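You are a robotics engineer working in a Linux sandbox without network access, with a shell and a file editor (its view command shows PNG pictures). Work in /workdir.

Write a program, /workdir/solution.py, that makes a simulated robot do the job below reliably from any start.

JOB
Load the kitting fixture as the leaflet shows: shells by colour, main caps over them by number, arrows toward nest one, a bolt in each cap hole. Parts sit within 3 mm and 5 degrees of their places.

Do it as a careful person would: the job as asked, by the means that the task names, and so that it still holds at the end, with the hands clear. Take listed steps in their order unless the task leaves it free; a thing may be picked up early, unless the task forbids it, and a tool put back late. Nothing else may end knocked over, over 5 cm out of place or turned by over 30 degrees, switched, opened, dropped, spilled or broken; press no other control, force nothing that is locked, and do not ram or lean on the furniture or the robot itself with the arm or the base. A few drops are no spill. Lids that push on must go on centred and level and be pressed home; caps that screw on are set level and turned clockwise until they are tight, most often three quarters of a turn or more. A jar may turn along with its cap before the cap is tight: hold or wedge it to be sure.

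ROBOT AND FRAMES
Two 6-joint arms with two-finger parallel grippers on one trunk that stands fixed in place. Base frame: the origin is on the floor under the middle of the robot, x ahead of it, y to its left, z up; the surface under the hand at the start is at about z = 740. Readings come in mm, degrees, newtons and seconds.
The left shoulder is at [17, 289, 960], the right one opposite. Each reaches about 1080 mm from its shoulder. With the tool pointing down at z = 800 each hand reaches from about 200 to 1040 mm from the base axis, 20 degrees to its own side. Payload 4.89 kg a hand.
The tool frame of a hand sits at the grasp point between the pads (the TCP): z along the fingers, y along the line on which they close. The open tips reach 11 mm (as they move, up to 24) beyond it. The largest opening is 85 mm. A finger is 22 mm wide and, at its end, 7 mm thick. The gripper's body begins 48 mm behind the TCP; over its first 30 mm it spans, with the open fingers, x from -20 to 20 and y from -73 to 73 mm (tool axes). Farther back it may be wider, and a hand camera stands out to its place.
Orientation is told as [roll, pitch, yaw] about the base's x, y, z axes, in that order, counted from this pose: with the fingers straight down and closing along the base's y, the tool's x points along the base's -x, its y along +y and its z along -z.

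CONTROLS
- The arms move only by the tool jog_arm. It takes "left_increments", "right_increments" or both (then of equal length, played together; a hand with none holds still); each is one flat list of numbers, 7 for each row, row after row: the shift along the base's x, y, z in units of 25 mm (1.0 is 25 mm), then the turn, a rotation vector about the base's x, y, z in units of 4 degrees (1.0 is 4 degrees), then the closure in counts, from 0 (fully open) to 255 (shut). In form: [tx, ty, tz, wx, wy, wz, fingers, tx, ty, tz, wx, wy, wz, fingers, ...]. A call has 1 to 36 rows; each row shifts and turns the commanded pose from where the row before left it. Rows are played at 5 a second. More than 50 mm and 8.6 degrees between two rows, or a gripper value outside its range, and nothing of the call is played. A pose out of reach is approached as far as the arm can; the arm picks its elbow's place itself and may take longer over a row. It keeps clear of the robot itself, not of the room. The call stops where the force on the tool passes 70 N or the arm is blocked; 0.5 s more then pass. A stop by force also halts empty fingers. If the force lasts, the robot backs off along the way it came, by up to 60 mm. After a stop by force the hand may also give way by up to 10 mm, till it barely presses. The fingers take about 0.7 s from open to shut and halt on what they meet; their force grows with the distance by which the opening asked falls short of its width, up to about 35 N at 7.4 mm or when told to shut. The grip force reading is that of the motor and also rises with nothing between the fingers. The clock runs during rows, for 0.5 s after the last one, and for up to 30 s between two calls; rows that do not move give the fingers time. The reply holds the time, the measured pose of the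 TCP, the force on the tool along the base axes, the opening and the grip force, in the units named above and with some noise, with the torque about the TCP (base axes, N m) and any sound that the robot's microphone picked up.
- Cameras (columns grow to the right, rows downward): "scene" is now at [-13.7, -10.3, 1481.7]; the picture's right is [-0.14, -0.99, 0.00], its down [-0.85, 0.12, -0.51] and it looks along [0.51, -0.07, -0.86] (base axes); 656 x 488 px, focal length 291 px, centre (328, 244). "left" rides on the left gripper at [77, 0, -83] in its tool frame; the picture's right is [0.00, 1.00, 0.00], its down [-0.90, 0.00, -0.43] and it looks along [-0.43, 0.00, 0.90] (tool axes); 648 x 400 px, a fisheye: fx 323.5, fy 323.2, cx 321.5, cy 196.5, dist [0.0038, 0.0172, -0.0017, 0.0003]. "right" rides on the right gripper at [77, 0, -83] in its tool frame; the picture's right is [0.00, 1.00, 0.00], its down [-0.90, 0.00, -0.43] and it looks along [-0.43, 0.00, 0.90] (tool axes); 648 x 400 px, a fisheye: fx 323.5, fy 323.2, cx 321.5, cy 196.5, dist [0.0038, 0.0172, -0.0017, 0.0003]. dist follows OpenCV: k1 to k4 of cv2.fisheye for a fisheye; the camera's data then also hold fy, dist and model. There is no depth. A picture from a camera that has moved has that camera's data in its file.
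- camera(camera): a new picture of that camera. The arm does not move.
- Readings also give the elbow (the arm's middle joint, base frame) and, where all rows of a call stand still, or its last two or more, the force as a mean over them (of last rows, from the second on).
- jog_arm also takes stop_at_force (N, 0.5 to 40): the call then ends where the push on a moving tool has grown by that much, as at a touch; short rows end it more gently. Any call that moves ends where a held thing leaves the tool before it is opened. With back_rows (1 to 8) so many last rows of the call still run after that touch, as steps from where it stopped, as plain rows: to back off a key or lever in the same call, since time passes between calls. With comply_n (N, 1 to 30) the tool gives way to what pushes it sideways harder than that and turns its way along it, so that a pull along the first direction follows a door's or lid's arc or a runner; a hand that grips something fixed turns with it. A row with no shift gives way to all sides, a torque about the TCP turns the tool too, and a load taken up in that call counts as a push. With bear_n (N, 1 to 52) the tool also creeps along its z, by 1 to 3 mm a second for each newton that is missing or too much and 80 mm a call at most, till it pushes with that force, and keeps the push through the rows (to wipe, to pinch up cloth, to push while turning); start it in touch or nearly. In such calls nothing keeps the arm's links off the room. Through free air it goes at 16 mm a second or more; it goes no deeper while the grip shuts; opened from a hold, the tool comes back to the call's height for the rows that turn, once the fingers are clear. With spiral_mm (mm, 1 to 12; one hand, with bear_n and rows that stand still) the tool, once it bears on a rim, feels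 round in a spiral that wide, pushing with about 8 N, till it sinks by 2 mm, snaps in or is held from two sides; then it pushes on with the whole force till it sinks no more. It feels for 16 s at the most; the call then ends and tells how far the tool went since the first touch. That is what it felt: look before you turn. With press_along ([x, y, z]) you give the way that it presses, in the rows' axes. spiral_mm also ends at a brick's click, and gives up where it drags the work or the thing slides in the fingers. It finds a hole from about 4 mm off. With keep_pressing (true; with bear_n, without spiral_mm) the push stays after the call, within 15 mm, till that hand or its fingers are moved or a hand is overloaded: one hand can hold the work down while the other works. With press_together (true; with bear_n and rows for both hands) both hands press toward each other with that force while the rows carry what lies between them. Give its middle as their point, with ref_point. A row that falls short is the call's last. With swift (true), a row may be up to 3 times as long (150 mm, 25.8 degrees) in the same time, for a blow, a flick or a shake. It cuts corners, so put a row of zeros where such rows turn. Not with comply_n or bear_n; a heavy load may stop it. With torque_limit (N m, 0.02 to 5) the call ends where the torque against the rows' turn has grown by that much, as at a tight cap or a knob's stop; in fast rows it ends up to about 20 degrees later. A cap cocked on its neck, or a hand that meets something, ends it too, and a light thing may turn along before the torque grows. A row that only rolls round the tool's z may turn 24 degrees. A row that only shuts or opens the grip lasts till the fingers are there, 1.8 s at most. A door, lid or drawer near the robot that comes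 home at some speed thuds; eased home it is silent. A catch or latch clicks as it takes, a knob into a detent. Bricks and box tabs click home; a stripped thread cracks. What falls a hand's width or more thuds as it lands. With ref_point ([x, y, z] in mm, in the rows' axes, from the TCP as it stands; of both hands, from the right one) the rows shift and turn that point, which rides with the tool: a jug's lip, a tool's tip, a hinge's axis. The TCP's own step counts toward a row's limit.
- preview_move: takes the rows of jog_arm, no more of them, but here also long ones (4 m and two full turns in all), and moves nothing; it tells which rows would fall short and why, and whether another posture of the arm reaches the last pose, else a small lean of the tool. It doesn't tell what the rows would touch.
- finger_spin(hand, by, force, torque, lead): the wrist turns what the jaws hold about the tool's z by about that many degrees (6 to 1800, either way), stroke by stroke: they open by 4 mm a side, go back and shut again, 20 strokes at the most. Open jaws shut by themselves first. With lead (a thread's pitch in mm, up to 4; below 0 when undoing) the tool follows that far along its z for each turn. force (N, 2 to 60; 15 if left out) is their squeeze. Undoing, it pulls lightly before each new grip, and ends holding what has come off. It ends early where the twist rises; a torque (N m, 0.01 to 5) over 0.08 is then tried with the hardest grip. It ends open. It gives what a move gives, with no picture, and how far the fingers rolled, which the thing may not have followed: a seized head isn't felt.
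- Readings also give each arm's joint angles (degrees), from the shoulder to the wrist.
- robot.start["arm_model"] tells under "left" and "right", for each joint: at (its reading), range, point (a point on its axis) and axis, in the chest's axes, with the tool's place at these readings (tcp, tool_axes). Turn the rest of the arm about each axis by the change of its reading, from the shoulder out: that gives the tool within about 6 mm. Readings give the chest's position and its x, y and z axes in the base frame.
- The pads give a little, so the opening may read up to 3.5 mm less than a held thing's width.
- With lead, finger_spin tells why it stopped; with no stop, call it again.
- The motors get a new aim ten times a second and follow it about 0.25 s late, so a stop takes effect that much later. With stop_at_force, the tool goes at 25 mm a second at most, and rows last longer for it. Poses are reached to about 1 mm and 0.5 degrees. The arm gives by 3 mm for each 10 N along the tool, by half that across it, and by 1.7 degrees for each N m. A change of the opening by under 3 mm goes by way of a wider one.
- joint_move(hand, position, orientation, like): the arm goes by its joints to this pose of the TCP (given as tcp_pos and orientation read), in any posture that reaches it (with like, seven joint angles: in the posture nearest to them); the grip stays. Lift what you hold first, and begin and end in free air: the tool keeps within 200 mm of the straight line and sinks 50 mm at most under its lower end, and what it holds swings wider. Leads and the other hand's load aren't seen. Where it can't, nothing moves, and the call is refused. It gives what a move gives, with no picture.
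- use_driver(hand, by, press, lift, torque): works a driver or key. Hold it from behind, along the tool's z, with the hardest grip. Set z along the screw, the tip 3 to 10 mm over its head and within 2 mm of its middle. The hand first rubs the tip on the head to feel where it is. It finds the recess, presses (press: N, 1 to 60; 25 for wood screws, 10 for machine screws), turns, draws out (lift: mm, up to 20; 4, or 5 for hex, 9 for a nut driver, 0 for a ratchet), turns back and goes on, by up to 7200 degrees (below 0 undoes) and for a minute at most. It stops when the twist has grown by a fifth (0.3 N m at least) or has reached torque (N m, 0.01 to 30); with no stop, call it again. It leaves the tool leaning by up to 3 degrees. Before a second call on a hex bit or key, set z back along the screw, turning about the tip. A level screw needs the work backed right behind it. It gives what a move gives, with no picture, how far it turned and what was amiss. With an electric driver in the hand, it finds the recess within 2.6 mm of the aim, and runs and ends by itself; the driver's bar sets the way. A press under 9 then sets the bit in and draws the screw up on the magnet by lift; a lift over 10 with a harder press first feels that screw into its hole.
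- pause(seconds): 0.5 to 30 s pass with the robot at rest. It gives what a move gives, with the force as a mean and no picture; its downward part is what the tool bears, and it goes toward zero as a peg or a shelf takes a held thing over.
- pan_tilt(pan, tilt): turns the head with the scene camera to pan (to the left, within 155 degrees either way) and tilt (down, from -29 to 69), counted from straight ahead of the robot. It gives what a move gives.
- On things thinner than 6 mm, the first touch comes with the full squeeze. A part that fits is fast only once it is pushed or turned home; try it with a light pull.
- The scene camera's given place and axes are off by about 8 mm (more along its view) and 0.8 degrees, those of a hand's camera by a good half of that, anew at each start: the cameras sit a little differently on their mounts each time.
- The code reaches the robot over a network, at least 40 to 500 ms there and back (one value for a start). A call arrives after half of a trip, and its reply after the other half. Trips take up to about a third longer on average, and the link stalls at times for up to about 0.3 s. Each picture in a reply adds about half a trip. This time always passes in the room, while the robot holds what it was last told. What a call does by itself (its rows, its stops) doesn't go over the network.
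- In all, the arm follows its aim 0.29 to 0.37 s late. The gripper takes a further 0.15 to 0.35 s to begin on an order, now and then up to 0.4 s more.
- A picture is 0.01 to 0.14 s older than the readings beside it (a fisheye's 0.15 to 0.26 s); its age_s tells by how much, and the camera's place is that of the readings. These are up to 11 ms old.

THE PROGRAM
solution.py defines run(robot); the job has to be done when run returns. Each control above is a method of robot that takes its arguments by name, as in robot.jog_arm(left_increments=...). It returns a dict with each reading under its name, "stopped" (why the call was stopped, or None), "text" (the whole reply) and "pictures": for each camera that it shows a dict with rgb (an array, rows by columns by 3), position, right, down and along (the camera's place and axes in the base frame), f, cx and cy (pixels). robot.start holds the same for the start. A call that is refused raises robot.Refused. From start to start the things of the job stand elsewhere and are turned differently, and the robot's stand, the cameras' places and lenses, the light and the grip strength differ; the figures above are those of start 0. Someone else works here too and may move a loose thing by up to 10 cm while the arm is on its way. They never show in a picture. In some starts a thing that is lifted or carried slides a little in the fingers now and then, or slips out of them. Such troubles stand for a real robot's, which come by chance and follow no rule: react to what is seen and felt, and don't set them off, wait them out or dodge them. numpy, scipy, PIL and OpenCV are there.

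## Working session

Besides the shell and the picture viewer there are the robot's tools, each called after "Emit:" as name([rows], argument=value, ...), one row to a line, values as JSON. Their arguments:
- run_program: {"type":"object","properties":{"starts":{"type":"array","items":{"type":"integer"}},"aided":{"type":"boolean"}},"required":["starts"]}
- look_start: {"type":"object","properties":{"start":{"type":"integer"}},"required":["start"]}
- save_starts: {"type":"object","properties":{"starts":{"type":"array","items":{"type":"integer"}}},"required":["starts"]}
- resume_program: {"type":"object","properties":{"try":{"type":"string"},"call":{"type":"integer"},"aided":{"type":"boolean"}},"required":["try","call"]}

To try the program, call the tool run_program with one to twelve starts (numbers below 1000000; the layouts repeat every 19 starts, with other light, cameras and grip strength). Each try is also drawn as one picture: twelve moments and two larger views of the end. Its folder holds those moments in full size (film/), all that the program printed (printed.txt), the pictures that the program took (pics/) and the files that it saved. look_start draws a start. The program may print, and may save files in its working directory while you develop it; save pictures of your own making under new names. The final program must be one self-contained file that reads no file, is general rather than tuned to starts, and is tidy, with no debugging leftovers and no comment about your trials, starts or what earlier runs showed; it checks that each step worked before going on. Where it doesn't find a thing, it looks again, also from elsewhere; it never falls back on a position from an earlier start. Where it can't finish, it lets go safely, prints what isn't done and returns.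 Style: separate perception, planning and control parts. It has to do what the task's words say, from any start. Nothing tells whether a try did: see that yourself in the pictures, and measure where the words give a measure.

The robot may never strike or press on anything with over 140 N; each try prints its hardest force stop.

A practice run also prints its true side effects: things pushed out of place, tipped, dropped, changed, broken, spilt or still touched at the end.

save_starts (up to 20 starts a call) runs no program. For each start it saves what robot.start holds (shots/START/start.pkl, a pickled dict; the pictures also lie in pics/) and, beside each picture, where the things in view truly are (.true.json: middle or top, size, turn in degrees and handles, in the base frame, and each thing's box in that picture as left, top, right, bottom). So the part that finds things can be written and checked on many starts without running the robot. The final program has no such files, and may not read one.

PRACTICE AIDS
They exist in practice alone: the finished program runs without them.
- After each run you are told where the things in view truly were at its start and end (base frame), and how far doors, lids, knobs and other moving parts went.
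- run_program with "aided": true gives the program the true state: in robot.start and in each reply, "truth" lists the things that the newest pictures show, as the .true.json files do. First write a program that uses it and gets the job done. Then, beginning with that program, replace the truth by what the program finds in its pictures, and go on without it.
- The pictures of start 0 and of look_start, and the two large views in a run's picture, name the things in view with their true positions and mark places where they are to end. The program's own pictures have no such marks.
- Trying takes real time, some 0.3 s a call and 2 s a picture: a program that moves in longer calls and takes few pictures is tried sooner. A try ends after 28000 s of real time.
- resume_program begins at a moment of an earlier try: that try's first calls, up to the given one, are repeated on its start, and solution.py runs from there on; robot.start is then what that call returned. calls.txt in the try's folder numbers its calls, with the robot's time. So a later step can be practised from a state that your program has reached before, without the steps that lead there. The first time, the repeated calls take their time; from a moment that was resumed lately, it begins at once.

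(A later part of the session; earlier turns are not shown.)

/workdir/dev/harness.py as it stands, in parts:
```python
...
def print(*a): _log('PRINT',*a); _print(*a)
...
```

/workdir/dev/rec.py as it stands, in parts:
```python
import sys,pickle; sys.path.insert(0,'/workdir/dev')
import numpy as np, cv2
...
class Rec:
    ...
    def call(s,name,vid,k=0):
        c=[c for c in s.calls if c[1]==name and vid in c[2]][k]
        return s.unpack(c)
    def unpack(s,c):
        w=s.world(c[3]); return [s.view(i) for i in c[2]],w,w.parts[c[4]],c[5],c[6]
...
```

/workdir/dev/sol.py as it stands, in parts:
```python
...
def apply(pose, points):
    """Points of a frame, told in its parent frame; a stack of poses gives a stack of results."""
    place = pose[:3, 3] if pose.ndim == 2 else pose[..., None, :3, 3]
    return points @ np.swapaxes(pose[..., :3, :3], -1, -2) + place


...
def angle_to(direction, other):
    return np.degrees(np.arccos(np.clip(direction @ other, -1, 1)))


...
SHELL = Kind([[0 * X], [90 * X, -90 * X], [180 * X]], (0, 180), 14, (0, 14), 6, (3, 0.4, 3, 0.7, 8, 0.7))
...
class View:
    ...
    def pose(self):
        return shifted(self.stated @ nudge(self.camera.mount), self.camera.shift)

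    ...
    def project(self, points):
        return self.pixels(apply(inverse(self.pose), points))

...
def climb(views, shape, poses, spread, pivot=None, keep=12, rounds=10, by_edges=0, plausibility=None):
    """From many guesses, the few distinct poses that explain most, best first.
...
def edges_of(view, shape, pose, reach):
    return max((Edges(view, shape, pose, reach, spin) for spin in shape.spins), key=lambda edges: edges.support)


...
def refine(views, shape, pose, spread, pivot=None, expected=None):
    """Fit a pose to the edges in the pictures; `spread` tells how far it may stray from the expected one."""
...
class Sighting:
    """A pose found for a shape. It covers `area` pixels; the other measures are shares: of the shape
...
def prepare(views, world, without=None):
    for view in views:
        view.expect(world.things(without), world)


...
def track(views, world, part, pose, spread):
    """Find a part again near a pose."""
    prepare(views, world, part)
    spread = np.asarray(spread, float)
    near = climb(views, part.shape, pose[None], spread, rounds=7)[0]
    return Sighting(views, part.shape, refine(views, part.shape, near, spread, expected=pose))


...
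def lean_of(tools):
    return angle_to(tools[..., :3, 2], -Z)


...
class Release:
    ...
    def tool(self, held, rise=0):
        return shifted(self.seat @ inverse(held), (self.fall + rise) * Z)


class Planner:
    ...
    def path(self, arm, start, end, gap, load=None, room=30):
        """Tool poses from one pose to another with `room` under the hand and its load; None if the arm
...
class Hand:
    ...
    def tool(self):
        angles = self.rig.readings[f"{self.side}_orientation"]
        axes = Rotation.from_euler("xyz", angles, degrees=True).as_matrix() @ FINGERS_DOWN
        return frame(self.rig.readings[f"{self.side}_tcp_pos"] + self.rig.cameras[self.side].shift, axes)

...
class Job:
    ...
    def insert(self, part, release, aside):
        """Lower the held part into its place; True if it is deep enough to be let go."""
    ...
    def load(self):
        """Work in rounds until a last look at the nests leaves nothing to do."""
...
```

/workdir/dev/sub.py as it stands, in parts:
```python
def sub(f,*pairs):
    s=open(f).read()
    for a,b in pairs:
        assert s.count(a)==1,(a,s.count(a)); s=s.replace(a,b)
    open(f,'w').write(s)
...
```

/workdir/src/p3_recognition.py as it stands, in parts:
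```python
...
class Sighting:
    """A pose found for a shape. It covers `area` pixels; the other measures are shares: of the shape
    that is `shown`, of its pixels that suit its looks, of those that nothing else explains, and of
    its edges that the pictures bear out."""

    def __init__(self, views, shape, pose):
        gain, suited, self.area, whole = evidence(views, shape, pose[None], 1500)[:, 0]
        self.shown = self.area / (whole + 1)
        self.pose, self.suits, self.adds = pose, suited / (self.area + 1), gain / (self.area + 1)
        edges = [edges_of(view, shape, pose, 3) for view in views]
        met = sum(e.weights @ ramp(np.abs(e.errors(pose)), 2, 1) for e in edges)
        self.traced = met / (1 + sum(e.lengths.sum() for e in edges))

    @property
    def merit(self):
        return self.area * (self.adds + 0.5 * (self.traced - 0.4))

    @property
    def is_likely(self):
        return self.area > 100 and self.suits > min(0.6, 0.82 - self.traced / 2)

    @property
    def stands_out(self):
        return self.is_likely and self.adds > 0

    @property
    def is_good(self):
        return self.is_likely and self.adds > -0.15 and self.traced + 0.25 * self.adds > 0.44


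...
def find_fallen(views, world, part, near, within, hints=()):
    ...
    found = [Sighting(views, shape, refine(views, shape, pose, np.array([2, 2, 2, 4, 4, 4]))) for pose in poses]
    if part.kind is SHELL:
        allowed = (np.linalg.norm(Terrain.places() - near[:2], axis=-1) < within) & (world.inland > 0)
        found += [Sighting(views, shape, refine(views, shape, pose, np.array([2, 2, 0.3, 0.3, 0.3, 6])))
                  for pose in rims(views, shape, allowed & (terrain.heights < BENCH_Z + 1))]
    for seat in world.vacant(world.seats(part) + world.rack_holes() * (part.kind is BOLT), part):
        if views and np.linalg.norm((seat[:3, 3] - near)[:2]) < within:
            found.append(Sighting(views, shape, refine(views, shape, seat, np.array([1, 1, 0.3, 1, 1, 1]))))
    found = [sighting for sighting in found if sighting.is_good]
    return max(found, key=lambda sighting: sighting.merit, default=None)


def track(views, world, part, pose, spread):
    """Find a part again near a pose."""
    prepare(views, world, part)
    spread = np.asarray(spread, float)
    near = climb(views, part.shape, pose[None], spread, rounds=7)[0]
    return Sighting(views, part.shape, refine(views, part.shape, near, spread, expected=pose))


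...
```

```bash
cd /workdir; export OMP_NUM_THREADS=1 OPENBLAS_NUM_THREADS=1; cat > /tmp/e9.py <<'EOF'
import sys; sys.path.insert(0,'/workdir/dev')
from sub import *
R='/workdir/src/p3_recognition.py'
sub(R,('''    found = [sighting for sighting in found if sighting.is_good]
    return max(found, key=lambda sighting: sighting.merit, default=None)
''','''    # The inside of a shell is bare metal like much of the fixture, so its edges have to be clearer.
    found = [seen for seen in found if seen.is_good and (part.kind is not SHELL or seen.clarity > 0.53)]
    return max(found, key=lambda seen: np.sqrt(seen.area) * (seen.adds + 2 * (seen.traced - 0.4)), default=None)
'''),('''    @property
    def is_likely(self):''','''    @property
    def clarity(self):
        return self.traced + 0.25 * self.adds

    @property
    def is_likely(self):'''),('self.traced + 0.25 * self.adds > 0.44','self.clarity > 0.44'))
EOF
python /tmp/e9.py; python dev/build.py; cat > /tmp/q9.py <<'EOF'
import sys; sys.path.insert(0,'/workdir/dev')
from rec import *
import glob,os
for run in sys.argv[1:]:
    r=Rec(run); seen=set()
    for c in r.calls:
        if c[1]=='track' and c[3]['parts'][c[4]][0]=='shell' and abs(angle_to(c[5][0][:3,2],Z)-90)<10:
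            vs,w,p,args,T=r.unpack(c)
            s=track(vs,w,p,*args); m=apply(s.pose,p.shape.middle); m0=apply(args[0],p.shape.middle)
            tr=sorted([(np.linalg.norm(m-t['centre']),tuple(t['centre']),t['tilt']) for v in vs for t in (v.truth or []) if 'shell' in t['name']])[:1]
            print(run,c[2],p,args[1],'start err',tr and (m0-tr[0][1]).round(1),'err',tr and (m-tr[0][1]).round(1),tr and tr[0][2],'s%.2f a%.2f e%.2f n%d sh%.2f'%(s.suits,s.adds,s.traced,s.area,s.shown),s.is_good,flush=True)
EOF
(python /tmp/q9.py 016_start20 016_start21 016_start23 > /tmp/a.txt & python /tmp/q9.py 016_start24 016_start25 016_start26 > /tmp/b.txt; wait); cat /tmp/a.txt /tmp/b.txt
```

```text
016_start21 [52] red shell [3. 3. 0. 0. 0. 5.] start err [-0.5 -1.1  0.5] err [0.3 1.  0.5] 90 s0.96 a0.65 e0.83 n11116 sh1.00 True
016_start21 [53] red shell [2. 2. 0. 0. 0. 3.] start err [0.3 1.  0.5] err [0.5 2.3 0.5] 90 s0.99 a0.68 e0.73 n19981 sh1.00 True
016_start21 [67] red shell [3. 3. 0. 0. 0. 5.] start err [-0.2 -0.6  0.5] err [-0.6 -0.5  0.5] 90 s0.93 a0.50 e0.83 n887 sh1.00 True
016_start21 [68] red shell [2. 2. 0. 0. 0. 3.] start err [-0.5 -0.2  0.5] err [ 1.4 -2.6  0.5] 90 s0.95 a0.54 e0.39 n2194 sh1.00 True
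016_start21 [73] red shell [2. 2. 0. 0. 0. 3.] start err [0.  0.  0.5] err [-0.4 -0.3  0.5] 90 s0.95 a0.61 e0.79 n895 sh1.00 True
016_start21 [74] red shell [3. 3. 0. 0. 0. 5.] start err [-0.3 -0.3  0.5] err [-0.3  0.   0.5] 90 s0.95 a0.58 e0.82 n907 sh1.00 True
016_start21 [75] red shell [2. 2. 0. 0. 0. 3.] start err [-0.2  0.   0.5] err [-0.3  0.2  0.5] 90 s0.93 a0.54 e0.68 n2013 sh1.00 True
016_start21 [113] red shell [3. 3. 0. 0. 0. 5.] start err [-0.3 -1.2  0.5] err [0.5 0.4 0.5] 90 s0.97 a0.67 e0.81 n11557 sh1.00 True
016_start21 [114] red shell [2. 2. 0. 0. 0. 3.] start err [0.5 0.4 0.5] err [1.  1.5 0.5] 90 s0.99 a0.68 e0.70 n19898 sh1.00 True
016_start23 [38] blue shell [2. 2. 0. 0. 0. 3.] start err [1.  0.  0.5] err [1.7 0.1 0.5] 90 s0.86 a0.10 e0.46 n4157 sh1.00 True
016_start23 [39] blue shell [3. 3. 0. 0. 0. 5.] start err [-0.9  1.   0.5] err [1.1 0.5 0.5] 90 s0.84 a0.29 e0.69 n1067 sh1.00 True
016_start23 [40] blue shell [2. 2. 0. 0. 0. 3.] start err [1.  0.5 0.5] err [2.9 1.3 0.5] 90 s0.88 a0.37 e0.41 n2607 sh1.00 True
016_start23 [44] blue shell [2. 2. 0. 0. 0. 3.] start err [-3.   1.   0.5] err [0.3 0.5 0.5] 90 s0.84 a0.28 e0.70 n971 sh1.00 True
016_start23 [1034, 1035, 1036, 1037, 1038] blue shell [1.  1.  0.  0.  0.  1.5] start err [ 0.9 -0.2  0.5] err [ 0.7 -0.4  0.5] 90 s0.76 a0.20 e0.71 n4362 sh0.94 True
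016_start23 [1092] blue shell [3. 3. 0. 0. 0. 5.] start err [ 0.9 -0.5  0.5] err [1.1 0.2 0.5] 90 s0.88 a0.45 e0.77 n801 sh1.00 True
016_start23 [1093] blue shell [2. 2. 0. 0. 0. 3.] start err [ 1.6 -0.9  0.5] err [ 1.9 -1.6  0.5] 90 s0.87 a0.36 e0.73 n1765 sh1.00 True
016_start23 [1110] blue shell [2. 2. 0. 0. 0. 3.] start err [ 8.  14.   0.5] err [0.5 0.6 0.5] 90 s0.87 a0.29 e0.55 n4017 sh1.00 True
016_start23 [1117] blue shell [3. 3. 0. 0. 0. 5.] start err [0.8 0.1 0.5] err [0.8 1.2 0.5] 90 s0.85 a0.31 e0.73 n989 sh1.00 True
016_start23 [1118] blue shell [2. 2. 0. 0. 0. 3.] start err [0.7 1.2 0.5] err [1.  3.2 0.5] 90 s0.87 a0.36 e0.44 n2284 sh1.00 True
016_start23 [1123] blue shell [2. 2. 0. 0. 0. 3.] start err [-2.  -1.  -3.5] err [-1.4  0.6 -3.5] 169 s0.82 a0.29 e0.20 n638 sh1.00 False
016_start23 [1134] blue shell [2. 2. 0. 0. 0. 3.] start err [  2.  -16.    0.5] err [  5.3 -14.8   0.5] 90 s0.81 a0.01 e0.06 n3754 sh1.00 False
016_start23 [1141] blue shell [3. 3. 0. 0. 0. 5.] start err [ 0.8 -0.4  0.5] err [0.8 0.5 0.5] 90 s0.94 a0.61 e0.75 n11968 sh1.00 True
016_start23 [1142] blue shell [2. 2. 0. 0. 0. 3.] start err [0.8 0.6 0.5] err [1.6 2.1 0.5] 90 s0.89 a0.58 e0.69 n19375 sh1.00 True
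016_start23 [1156] blue shell [3. 3. 0. 0. 0. 5.] start err [ 0.7 -0.   0.5] err [ 0.8 -1.2  0.5] 90 s0.83 a0.29 e0.71 n973 sh1.00 True
016_start23 [1157] blue shell [2. 2. 0. 0. 0. 3.] start err [ 1.1 -0.3  0.5] err [ 3.9 -2.4  0.5] 90 s0.86 a0.34 e0.31 n2216 sh1.00 False
016_start23 [1162] blue shell [2. 2. 0. 0. 0. 3.] start err [ 2.  -1.   0.5] err [ 1.4 -0.8  0.5] 90 s0.87 a0.37 e0.80 n813 sh1.00 True
016_start23 [1163] blue shell [3. 3. 0. 0. 0. 5.] start err [ 1.4 -0.9  0.5] err [-1.1  0.1  0.5] 90 s0.84 a0.13 e0.37 n2502 sh1.00 False
016_start23 [1164] blue shell [2. 2. 0. 0. 0. 3.] start err [-1.5 -0.8  0.5] err [-2.3  2.   0.5] 90 s0.86 a0.22 e0.14 n5106 sh1.00 False
016_start23 [1167] blue shell [2. 2. 0. 0. 0. 3.] start err [7.  0.  0.5] err [ 3.7 -1.8  0.5] 90 s0.83 a0.04 e0.39 n1962 sh1.00 False
016_start25 [73] green shell [2. 2. 0. 0. 0. 3.] start err [ 2.  -5.   0.5] err [1.  1.3 0.5] 90 s0.87 a0.08 e0.36 n4502 sh1.00 False
016_start25 [87] green shell [3. 3. 0. 0. 0. 5.] start err [-0.8 -0.2  0.5] err [-0.7 -0.5  0.5] 90 s0.80 a0.24 e0.80 n1043 sh1.00 True
016_start25 [88] green shell [2. 2. 0. 0. 0. 3.] start err [-0.8 -0.5  0.5] err [ 2.1 -3.   0.5] 90 s0.85 a0.32 e0.31 n2466 sh1.00 False
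016_start25 [154] red shell [2. 2. 0. 0. 0. 3.] start err [0.  2.  0.5] err [-0.6  0.9  0.5] 90 s0.88 a0.49 e0.86 n1263 sh1.00 True
016_start25 [155] red shell [3. 3. 0. 0. 0. 5.] start err [-0.4  0.9  0.5] err [0.9 0.5 0.5] 90 s0.96 a0.65 e0.77 n13110 sh1.00 True
016_start25 [156] red shell [2. 2. 0. 0. 0. 3.] start err [0.9 0.5 0.5] err [ 3.6 -0.3  0.5] 90 s0.97 a0.66 e0.70 n23563 sh1.00 True
016_start25 [159] red shell [2. 2. 0. 0. 0. 3.] start err [-2.   0.   0.5] err [-0.1 -0.6  0.5] 90 s0.97 a0.65 e0.81 n9877 sh1.00 True
016_start25 [160] red shell [3. 3. 0. 0. 0. 5.] start err [-0.1 -0.6  0.5] err [ 0.3 -0.8  0.5] 90 s0.96 a0.64 e0.77 n13636 sh1.00 True
016_start25 [161] red shell [2. 2. 0. 0. 0. 3.] start err [ 0.3 -0.8  0.5] err [ 1.5 -1.8  0.5] 90 s0.97 a0.66 e0.55 n24690 sh1.00 True
016_start25 [182] red shell [3. 3. 0. 0. 0. 5.] start err [-0.7  0.4  0.5] err [-0.2  2.2  0.5] 90 s0.88 a0.37 e0.65 n1099 sh1.00 True
016_start25 [183] red shell [2. 2. 0. 0. 0. 3.] start err [-0.4  1.5  0.5] err [1.6 1.8 0.5] 90 s0.91 a0.42 e0.43 n2777 sh1.00 True
016_start25 [207] yellow shell [3.  3.  0.7 2.  2.  5. ] start err [62.9 59.7 15.5] err [63.1 60.  16.1] 90 s0.92 a0.45 e0.82 n3686 sh1.00 True
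016_start25 [208] yellow shell [2.  2.  0.3 1.  1.  3. ] start err [63.1 59.9 16. ] err [63.  59.5 16. ] 90 s0.98 a0.63 e0.75 n9119 sh1.00 True
016_start25 [211] yellow shell [2. 2. 0. 0. 0. 3.] start err [-37.   57.    0.5] err [-34.7  56.5   0.5] 90 s0.90 a0.58 e0.84 n2763 sh1.00 True
016_start25 [212] yellow shell [3. 3. 0. 0. 0. 5.] start err [-34.7  56.5   0.5] err [-33.6  55.9   0.5] 90 s0.98 a0.66 e0.66 n13328 sh1.00 True
016_start25 [213] yellow shell [2. 2. 0. 0. 0. 3.] start err [-33.2  56.4   0.5] err [-30.7  55.5   0.5] 90 s0.97 a0.67 e0.59 n23770 sh1.00 True
016_start25 [216] yellow shell [2. 2. 0. 0. 0. 3.] start err [-37.  147.    0.5] err [-36.  147.3   0.5] 90 s0.98 a0.67 e0.72 n10747 sh1.00 True
016_start25 [217] yellow shell [3. 3. 0. 0. 0. 5.] start err [-36.  147.3   0.5] err [-35.5 147.4   0.5] 90 s0.98 a0.67 e0.69 n13767 sh1.00 True
016_start25 [218] yellow shell [2. 2. 0. 0. 0. 3.] start err [-35.5 147.4   0.5] err [-33.5 144.1   0.5] 90 s0.97 a0.67 e0.65 n23623 sh1.00 True
016_start25 [221] yellow shell [2. 2. 0. 0. 0. 3.] start err [-184.   -72.   -37.5] err [-182.   -71.6  -37.5] 0 s0.98 a0.67 e0.79 n10366 sh1.00 True
016_start25 [222] yellow shell [3. 3. 0. 0. 0. 5.] start err [-181.9  -71.6  -37.5] err [-181.5  -71.8  -37.5] 0 s0.98 a0.66 e0.71 n13230 sh1.00 True
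016_start25 [223] yellow shell [2. 2. 0. 0. 0. 3.] start err [-181.5  -71.8  -37.5] err [-180.5  -74.   -37.5] 0 s0.98 a0.67 e0.66 n23649 sh1.00 True
016_start25 [237] yellow shell [3. 3. 0. 0. 0. 5.] start err [-185.8   11.7  -37.5] err [-184.7   13.   -37.5] 0 s0.97 a0.65 e0.63 n13366 sh1.00 True
016_start25 [238] yellow shell [2. 2. 0. 0. 0. 3.] start err [-184.7   13.   -37.5] err [-182.3   14.7  -37.5] 0 s0.98 a0.67 e0.60 n24665 sh1.00 True
016_start25 [241] yellow shell [2. 2. 0. 0. 0. 3.] start err [ 46.  155.  -37.5] err [ 44.2 154.7 -37.5] 0 s0.98 a0.66 e0.73 n11612 sh1.00 True
016_start25 [242] yellow shell [3. 3. 0. 0. 0. 5.] start err [ 44.1 154.7 -37.5] err [ 43.8 155.  -37.5] 0 s0.97 a0.66 e0.71 n13279 sh1.00 True
016_start25 [243] yellow shell [2. 2. 0. 0. 0. 3.] start err [ 43.8 155.  -37.5] err [ 42.9 152.1 -37.5] 0 s0.98 a0.67 e0.63 n23668 sh1.00 True
016_start25 [246] yellow shell [2. 2. 0. 0. 0. 3.] start err [166.   85.  -37.5] err [168.   84.3 -37.5] 0 s0.97 a0.64 e0.68 n10062 sh1.00 True
016_start25 [247] yellow shell [3. 3. 0. 0. 0. 5.] start err [168.   84.2 -37.5] err [166.5  85.1 -37.5] 0 s0.90 a0.52 e0.73 n998 sh1.00 True
016_start25 [248] yellow shell [2. 2. 0. 0. 0. 3.] start err [166.4  85.1 -37.5] err [166.3  84.6 -37.5] 0 s0.91 a0.47 e0.71 n2408 sh1.00 True
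016_start25 [256] yellow shell [3. 3. 0. 0. 0. 5.] start err [265.9  24.  -37.5] err [266.9  22.5 -37.5] 0 s0.97 a0.65 e0.60 n13952 sh1.00 True
016_start25 [257] yellow shell [2. 2. 0. 0. 0. 3.] start err [266.9  22.5 -37.5] err [269.7  22.5 -37.5] 0 s0.97 a0.59 e0.67 n24263 sh1.00 True
016_start25 [260] yellow shell [2. 2. 0. 0. 0. 3.] start err [256.   35.  -37.5] err [258.7  34.3 -37.5] 0 s0.97 a0.65 e0.69 n10039 sh1.00 True
016_start25 [489] yellow shell [3. 3. 0. 0. 0. 5.] start err [258.   35.1 -37.5] err [259.7  34.9 -37.5] 0 s0.97 a0.65 e0.63 n14169 sh1.00 True
016_start25 [490] yellow shell [2. 2. 0. 0. 0. 3.] start err [259.7  34.9 -37.5] err [261.6  34.  -37.5] 0 s0.98 a0.61 e0.68 n23648 sh1.00 True
016_start25 [493] yellow shell [2. 2. 0. 0. 0. 3.] start err [-44.  155.  -37.5] err [-42.3 155.5 -37.5] 0 s0.97 a0.64 e0.73 n10263 sh1.00 True
016_start25 [494] yellow shell [3. 3. 0. 0. 0. 5.] start err [-42.2 155.5 -37.5] err [-42.  155.6 -37.5] 0 s0.96 a0.65 e0.68 n13349 sh1.00 True
016_start25 [495] yellow shell [2. 2. 0. 0. 0. 3.] start err [-42.  155.6 -37.5] err [-38.1 156.3 -37.5] 0 s0.98 a0.67 e0.55 n23310 sh1.00 True
016_start25 [735] green shell [3. 3. 0. 0. 0. 5.] start err [-0.5 -0.3  0.5] err [-0.6 -0.2  0.5] 90 s0.86 a0.27 e0.72 n2412 sh0.93 True
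016_start25 [736] green shell [2. 2. 0. 0. 0. 3.] start err [-0.7 -0.3  0.5] err [-0.6  0.2  0.5] 90 s0.93 a0.46 e0.67 n5927 sh0.88 True
016_start25 [739] green shell [2. 2. 0. 0. 0. 3.] start err [-1.   1.   0.5] err [-0.5  0.   0.5] 90 s0.80 a0.20 e0.71 n1974 sh0.92 True
016_start25 [740] green shell [3. 3. 0. 0. 0. 5.] start err [-0.6  0.   0.5] err [-0.2 -0.9  0.5] 90 s0.79 a0.19 e0.76 n1067 sh1.00 True
016_start25 [741] green shell [2. 2. 0. 0. 0. 3.] start err [-0.2 -1.   0.5] err [-0.2 -0.4  0.5] 90 s0.85 a0.20 e0.63 n2403 sh1.00 True
016_start25 [750] green shell [3. 3. 0. 0. 0. 5.] start err [-0.6 -0.2  0.5] err [-1.4 -0.2  0.5] 90 s0.76 a0.27 e0.77 n1056 sh1.00 True
016_start25 [751] green shell [2. 2. 0. 0. 0. 3.] start err [-1.4 -0.2  0.5] err [-1.1 -0.2  0.5] 90 s0.84 a0.36 e0.69 n2315 sh1.00 True
016_start26 [47] red shell [3. 3. 0. 0. 0. 5.] start err [-0.  -0.3  0.5] err [0.4 0.3 0.5] 90 s0.94 a0.56 e0.81 n850 sh1.00 True
016_start26 [48] red shell [2. 2. 0. 0. 0. 3.] start err [0.3 0.2 0.5] err [ 2.7 -0.2  0.5] 90 s0.93 a0.54 e0.50 n1922 sh1.00 True
016_start26 [61] red shell [3. 3. 0. 0. 0. 5.] start err [-0.  -0.6  0.5] err [ 0.4 -0.7  0.5] 90 s0.92 a0.46 e0.81 n900 sh1.00 True
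016_start26 [62] red shell [2. 2. 0. 0. 0. 3.] start err [ 0.2 -0.5  0.5] err [ 2.3 -1.   0.5] 90 s0.95 a0.53 e0.39 n1968 sh1.00 True
016_start26 [65] red shell [2. 2. 0. 0. 0. 3.] start err [3.  0.  0.5] err [ 0.7 -0.1  0.5] 90 s0.93 a0.51 e0.86 n676 sh1.00 True
016_start26 [66] red shell [3. 3. 0. 0. 0. 5.] start err [ 0.7 -0.1  0.5] err [ 1.  -0.4  0.5] 90 s0.92 a0.46 e0.81 n868 sh1.00 True
016_start26 [67] red shell [2. 2. 0. 0. 0. 3.] start err [ 0.9 -0.   0.5] err [ 3.3 -1.8  0.5] 90 s0.94 a0.51 e0.42 n2054 sh1.00 True
016_start26 [203] red shell [3.  3.  0.7 2.  2.  5. ] start err [ 0.3 -0.4  1.5] err [0.6 0.  1.9] 90 s0.76 a0.22 e0.83 n3153 sh0.39 True
016_start26 [204] red shell [2.  2.  0.3 1.  1.  3. ] start err [ 0.6 -0.1  1.8] err [ 0.2 -0.4  1.9] 90 s0.60 a0.05 e0.69 n540 sh0.04 True
016_start26 [320] red shell [2. 2. 0. 0. 0. 3.] start err [6.  9.  0.5] err [1.  1.3 0.5] 90 s0.87 a0.25 e0.56 n3788 sh1.00 True
016_start26 [327] red shell [3. 3. 0. 0. 0. 5.] start err [ 0.6 -0.1  0.5] err [0.7 0.2 0.5] 90 s0.92 a0.55 e0.84 n874 sh1.00 True
016_start26 [328] red shell [2. 2. 0. 0. 0. 3.] start err [0.6 0.1 0.5] err [2.2 1.8 0.5] 90 s0.91 a0.51 e0.41 n2057 sh1.00 True
016_start26 [340] red shell [3. 3. 0. 0. 0. 5.] start err [ 0.2 -0.6  0.5] err [ 0.2 -0.3  0.5] 90 s0.92 a0.53 e0.83 n897 sh1.00 True
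016_start26 [341] red shell [2. 2. 0. 0. 0. 3.] start err [ 0.1 -0.3  0.5] err [2.  1.  0.5] 90 s0.91 a0.46 e0.42 n2046 sh1.00 True
```

```bash
cd /workdir; export OMP_NUM_THREADS=1 OPENBLAS_NUM_THREADS=1; cat > /tmp/q10.py <<'EOF'
import sys; sys.path.insert(0,'/workdir/dev')
from rec import *
rows=[]
for run,vid in [('016_start26',48),('016_start26',67),('016_start23',1157),('016_start25',88),('016_start25',156)]:
    r=Rec(run); vs,w,p,args,T=r.call('track',vid); v=vs[0]
    s=track(vs,w,p,*args); s6=track(vs,w,p,args[0],np.array([2,2,3,1,1,3.]))
    print(run,vid,'tool',v.tool[:3,3],lean_of(v.tool),'free6',apply(s6.pose,p.shape.middle)-apply(args[0],p.shape.middle),s6.traced,'flat',apply(s.pose,p.shape.middle)-apply(args[0],p.shape.middle),s.traced,'cam',v.pose[:3,3]-apply(args[0],p.shape.middle))
    c=v.project(apply(args[0],p.shape.middle)).astype(int); row=[]
    for P in (None,args[0],s.pose):
        M=np.array([[.6,0,c[0]-120],[0,.6,c[1]-90]]); im=cv2.warpAffine(v.rgb,M,(400,300),flags=cv2.INTER_CUBIC|cv2.WARP_INVERSE_MAP)[...,::-1].copy()
        if P is not None:
            e=edges_of(v,p.shape,P,3)
            for q in v.project(apply(P,e.points)): cv2.circle(im,tuple(((q-c+(120,90))/.6).round().astype(int).tolist()),1,(0,255,255),-1)
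        row.append(im)
    rows.append(np.hstack(row))
cv2.imwrite('v/a.png',np.vstack(rows))
EOF
python /tmp/q10.py
```

```text
016_start26 48 tool [384.84  49.73 767.99] 45.101391375523264 free6 [1.14 0.64 5.04] 0.5228055473734285 flat [ 2.43 -0.44  0.  ] 0.49552112444340024 cam [  3.09   3.56 140.98]
016_start26 67 tool [356.44 -57.67 765.89] 45.000087266373995 free6 [ 1.05 -0.72  3.47] 0.4720888448859552 flat [ 2.41 -1.72 -0.  ] 0.4218984627316496 cam [  5.01  -0.23 138.69]
016_start23 1157 tool [643.31 264.03 767.53] 44.600796434235356 free6 [ 1.05 -1.91  2.85] 0.4497890658202225 flat [ 2.77 -2.17 -0.  ] 0.309941669759774 cam [ -0.17  -4.93 137.87]
016_start25 88 tool [ 346.43 -262.79  768.04] 44.89999999999999 free6 [ 1.64 -0.98  2.97] 0.44008969671876413 flat [ 2.87 -2.48 -0.  ] 0.30698090462393257 cam [ -1.07  -4.17 131.19]
016_start25 156 tool [353.37 -82.11 766.87] 45.003141477823505 free6 [-1.08  0.41  1.03] 0.8773072047560524 flat [ 2.7  -0.76  0.  ] 0.6985015133138541 cam [-92.22  52.39  21.67]
```

View /workdir/v/a.png

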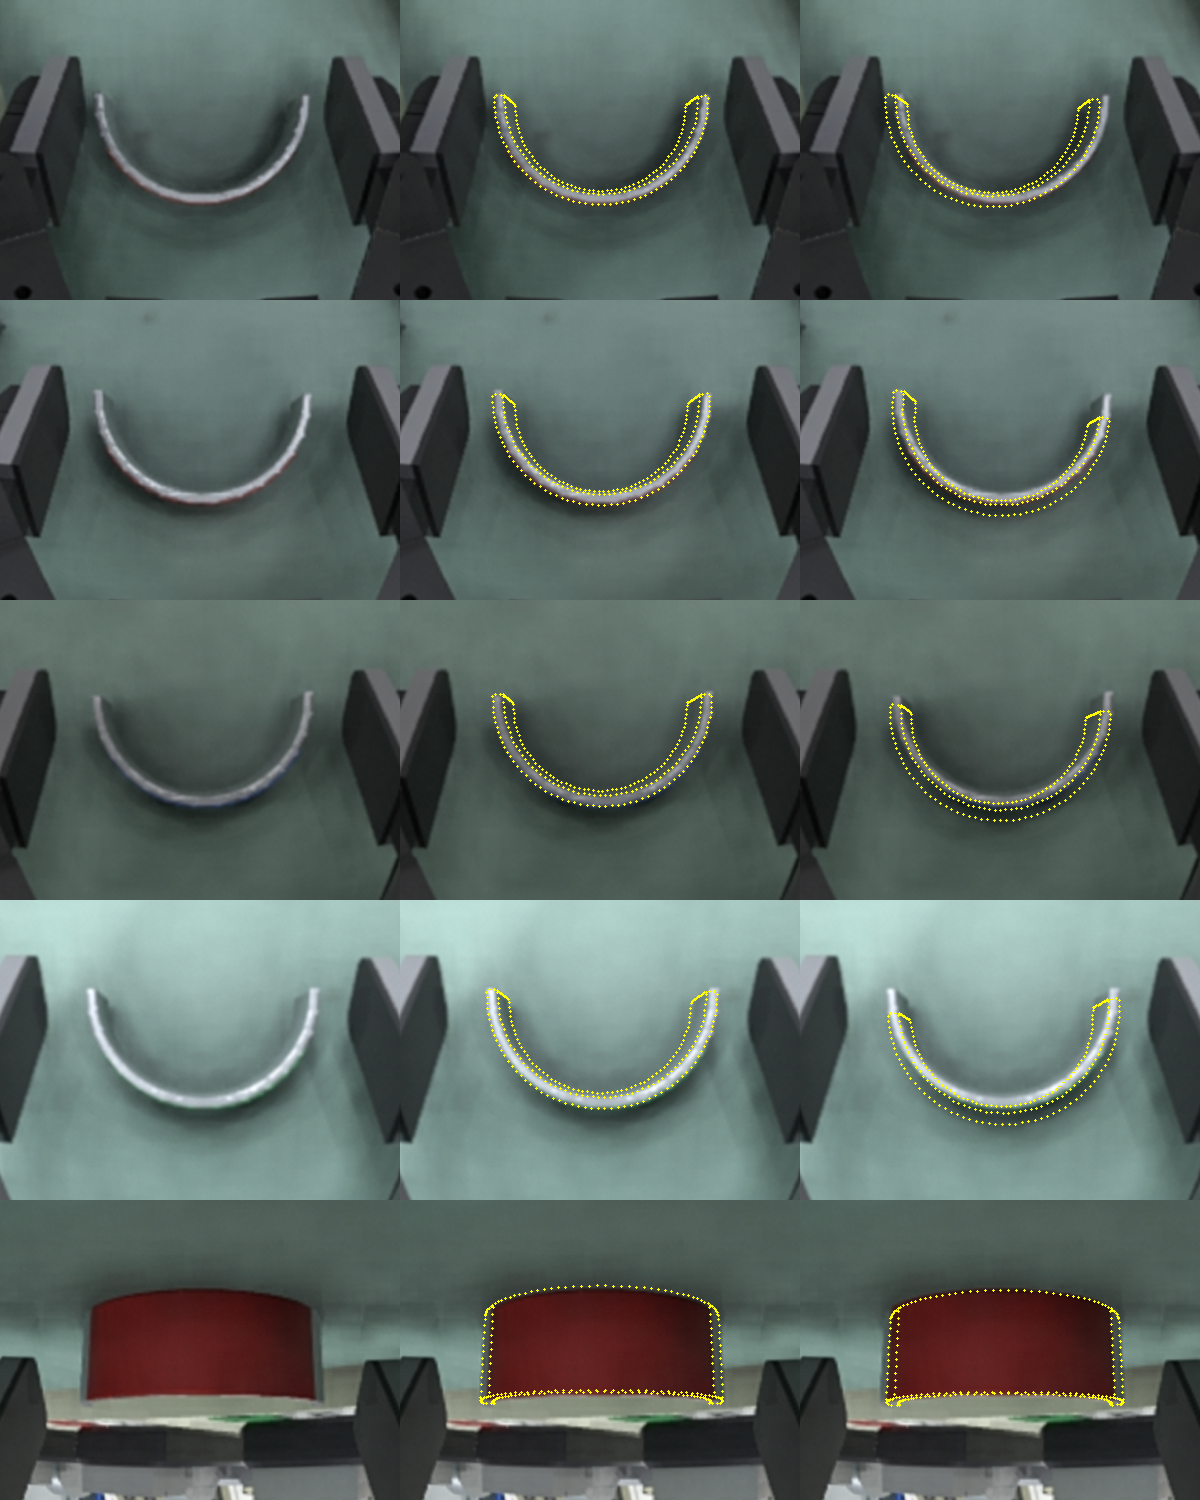

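```bash
cd /workdir; export OMP_NUM_THREADS=1 OPENBLAS_NUM_THREADS=1; cat > /tmp/q11.py <<'EOF'
import sys; sys.path.insert(0,'/workdir/dev')
from rec import *
import pickle
out=[]
for run in sys.argv[2:]:
    r=Rec(run)
    for k,c in enumerate(r.calls):
        if c[1]=='track' and len(c[2])==1 and c[2][0]<330:
            vs,w,p,(pose,spread),T=r.unpack(c); prepare(vs,w,p); spread=np.asarray(spread,float)
            near=climb(vs,p.shape,pose[None],spread,rounds=7)[0]
            ss=[Sighting(vs,p.shape,refine(vs,p.shape,q,spread,expected=pose)) for q in (near,pose)]
            kind=c[3]['parts'][c[4]][0]; m0=apply(pose,p.shape.middle)
            tr=sorted([(np.linalg.norm(m0-t['centre']),tuple(t['centre'])) for v in vs for t in (v.truth or []) if kind in t['name']])[:1]
            if tr and tr[0][0]<12: out.append((run,c[2][0],kind,angle_to(pose[:3,2],Z),[(np.linalg.norm((apply(s.pose,p.shape.middle)-tr[0][1])[:2]),s.traced,s.adds,s.is_good) for s in ss]))
pickle.dump(out,open(sys.argv[1],'wb'))
EOF
(python /tmp/q11.py /tmp/t0.pkl 016_start20 016_start21 016_start23 015_start10 & python /tmp/q11.py /tmp/t1.pkl 016_start24 016_start25 016_start26 015_start13; wait); python - <<'EOF'
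import pickle,numpy as np
np.set_printoptions(precision=2,suppress=True)
O=pickle.load(open('/tmp/t0.pkl','rb'))+pickle.load(open('/tmp/t1.pkl','rb'))
for kind in ('shell','cap','bolt'):
  for up in (True,False):
    A=np.array([o[4] for o in O if o[2]==kind and (o[3]<10)==up],float)
    for name,pick in (('old',np.zeros(len(A),int)),('clarity',(A[:,:,1]+.25*A[:,:,2]).argmax(1)),('traced',A[:,:,1].argmax(1))):
        B=A[np.arange(len(A)),pick]; print(kind,up,len(A),name,np.percentile(B[:,0],(50,90,98,100)),'bad',int((1-B[:,3]).sum()))
EOF
```

```text
shell True 126 old [0.7  1.1  1.65 2.93] bad 0
shell True 126 clarity [0.7  1.08 1.65 2.93] bad 0
shell True 126 traced [0.7  1.08 1.65 2.93] bad 0
shell False 74 old [1.08 3.07 4.03 6.  ] bad 8
shell False 74 clarity [0.73 1.68 3.02 6.  ] bad 2
shell False 74 traced [0.73 1.68 3.02 6.  ] bad 2
cap True 194 old [0.71 1.15 2.34 4.86] bad 1
cap True 194 clarity [0.71 1.15 2.34 4.86] bad 1
cap True 194 traced [0.72 1.15 2.34 4.86] bad 1
cap False 67 old [1.59 4.15 6.15 7.09] bad 9
cap False 67 clarity [1.04 3.54 5.46 5.52] bad 2
cap False 67 traced [1.2  3.64 5.46 5.52] bad 2
bolt True 150 old [0.8  1.44 2.25 3.06] bad 0
bolt True 150 clarity [0.8  1.45 2.2  2.95] bad 0
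bolt True 150 traced [0.8  1.45 2.2  2.95] bad 0
bolt False 80 old [0.76 1.5  4.24 4.89] bad 0
bolt False 80 clarity [0.75 1.21 1.45 1.51] bad 0
bolt False 80 traced [0.75 1.21 1.45 1.51] bad 0
```

```bash
cd /workdir; export OMP_NUM_THREADS=1 OPENBLAS_NUM_THREADS=1; cat > /tmp/e10.py <<'EOF'
import sys; sys.path.insert(0,'/workdir/dev')
from sub import *
R='/workdir/src/p3_recognition.py'
sub(R,('''    return Sighting(views, part.shape, refine(views, part.shape, near, spread, expected=pose))
''','''    fits = [refine(views, part.shape, start, spread, expected=pose) for start in (near, pose)]
    return max((Sighting(views, part.shape, fit) for fit in fits), key=lambda seen: seen.clarity)
'''))
EOF
python /tmp/e10.py; python dev/build.py; python -m pyflakes dev/sol.py 2>&1 | head; awk 'length>120{print FILENAME":"FNR": "length}' src/*.py | wc -l; awk 'length>120{print FILENAME":"FNR": "length}' src/*.py; python - <<'EOF'
import ast,re
s=open('/workdir/dev/sol.py').read(); t=ast.parse(s)
names=set()
for n in ast.walk(t):
    if isinstance(n,(ast.FunctionDef,ast.ClassDef)): names.add(n.name)
    elif isinstance(n,ast.Name) and isinstance(n.ctx,ast.Store): names.add(n.id)
    elif isinstance(n,ast.Attribute) and isinstance(n.ctx,ast.Store): names.add(n.attr)
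    elif isinstance(n,ast.alias): names.add(n.asname or n.name)
    elif isinstance(n,ast.arg): names.add(n.arg)
print([n for n in sorted(names) if len(re.findall(r'\b'+re.escape(n)+r'\b',s))<2])
for f in ast.walk(t):
    if isinstance(f,ast.FunctionDef):
        st={n.id for n in ast.walk(f) if isinstance(n,ast.Name) and isinstance(n.ctx,ast.Store)}|{a.arg for a in f.args.args}
        ld={n.id for n in ast.walk(f) if isinstance(n,ast.Name) and isinstance(n.ctx,ast.Load)}
        if st-ld-{'_','self'}: print(f.name,st-ld-{'_','self'})
EOF
```

```text
python3.13: No module named pyflakes
15
src/p1_models.py:252: 121
src/p2_perception.py:269: 126
src/p3_recognition.py:314: 128
src/p4_planning.py:58: 125
src/p4_planning.py:65: 125
src/p4_planning.py:109: 129
src/p4_planning.py:134: 121
src/p4_planning.py:196: 121
src/p4_planning.py:348: 128
src/p4_planning.py:376: 129
src/p4_planning.py:385: 131
src/p5_control.py:119: 129
src/p6_job.py:244: 121
src/p6_job.py:268: 121
src/p6_job.py:283: 122
['__str__']
```

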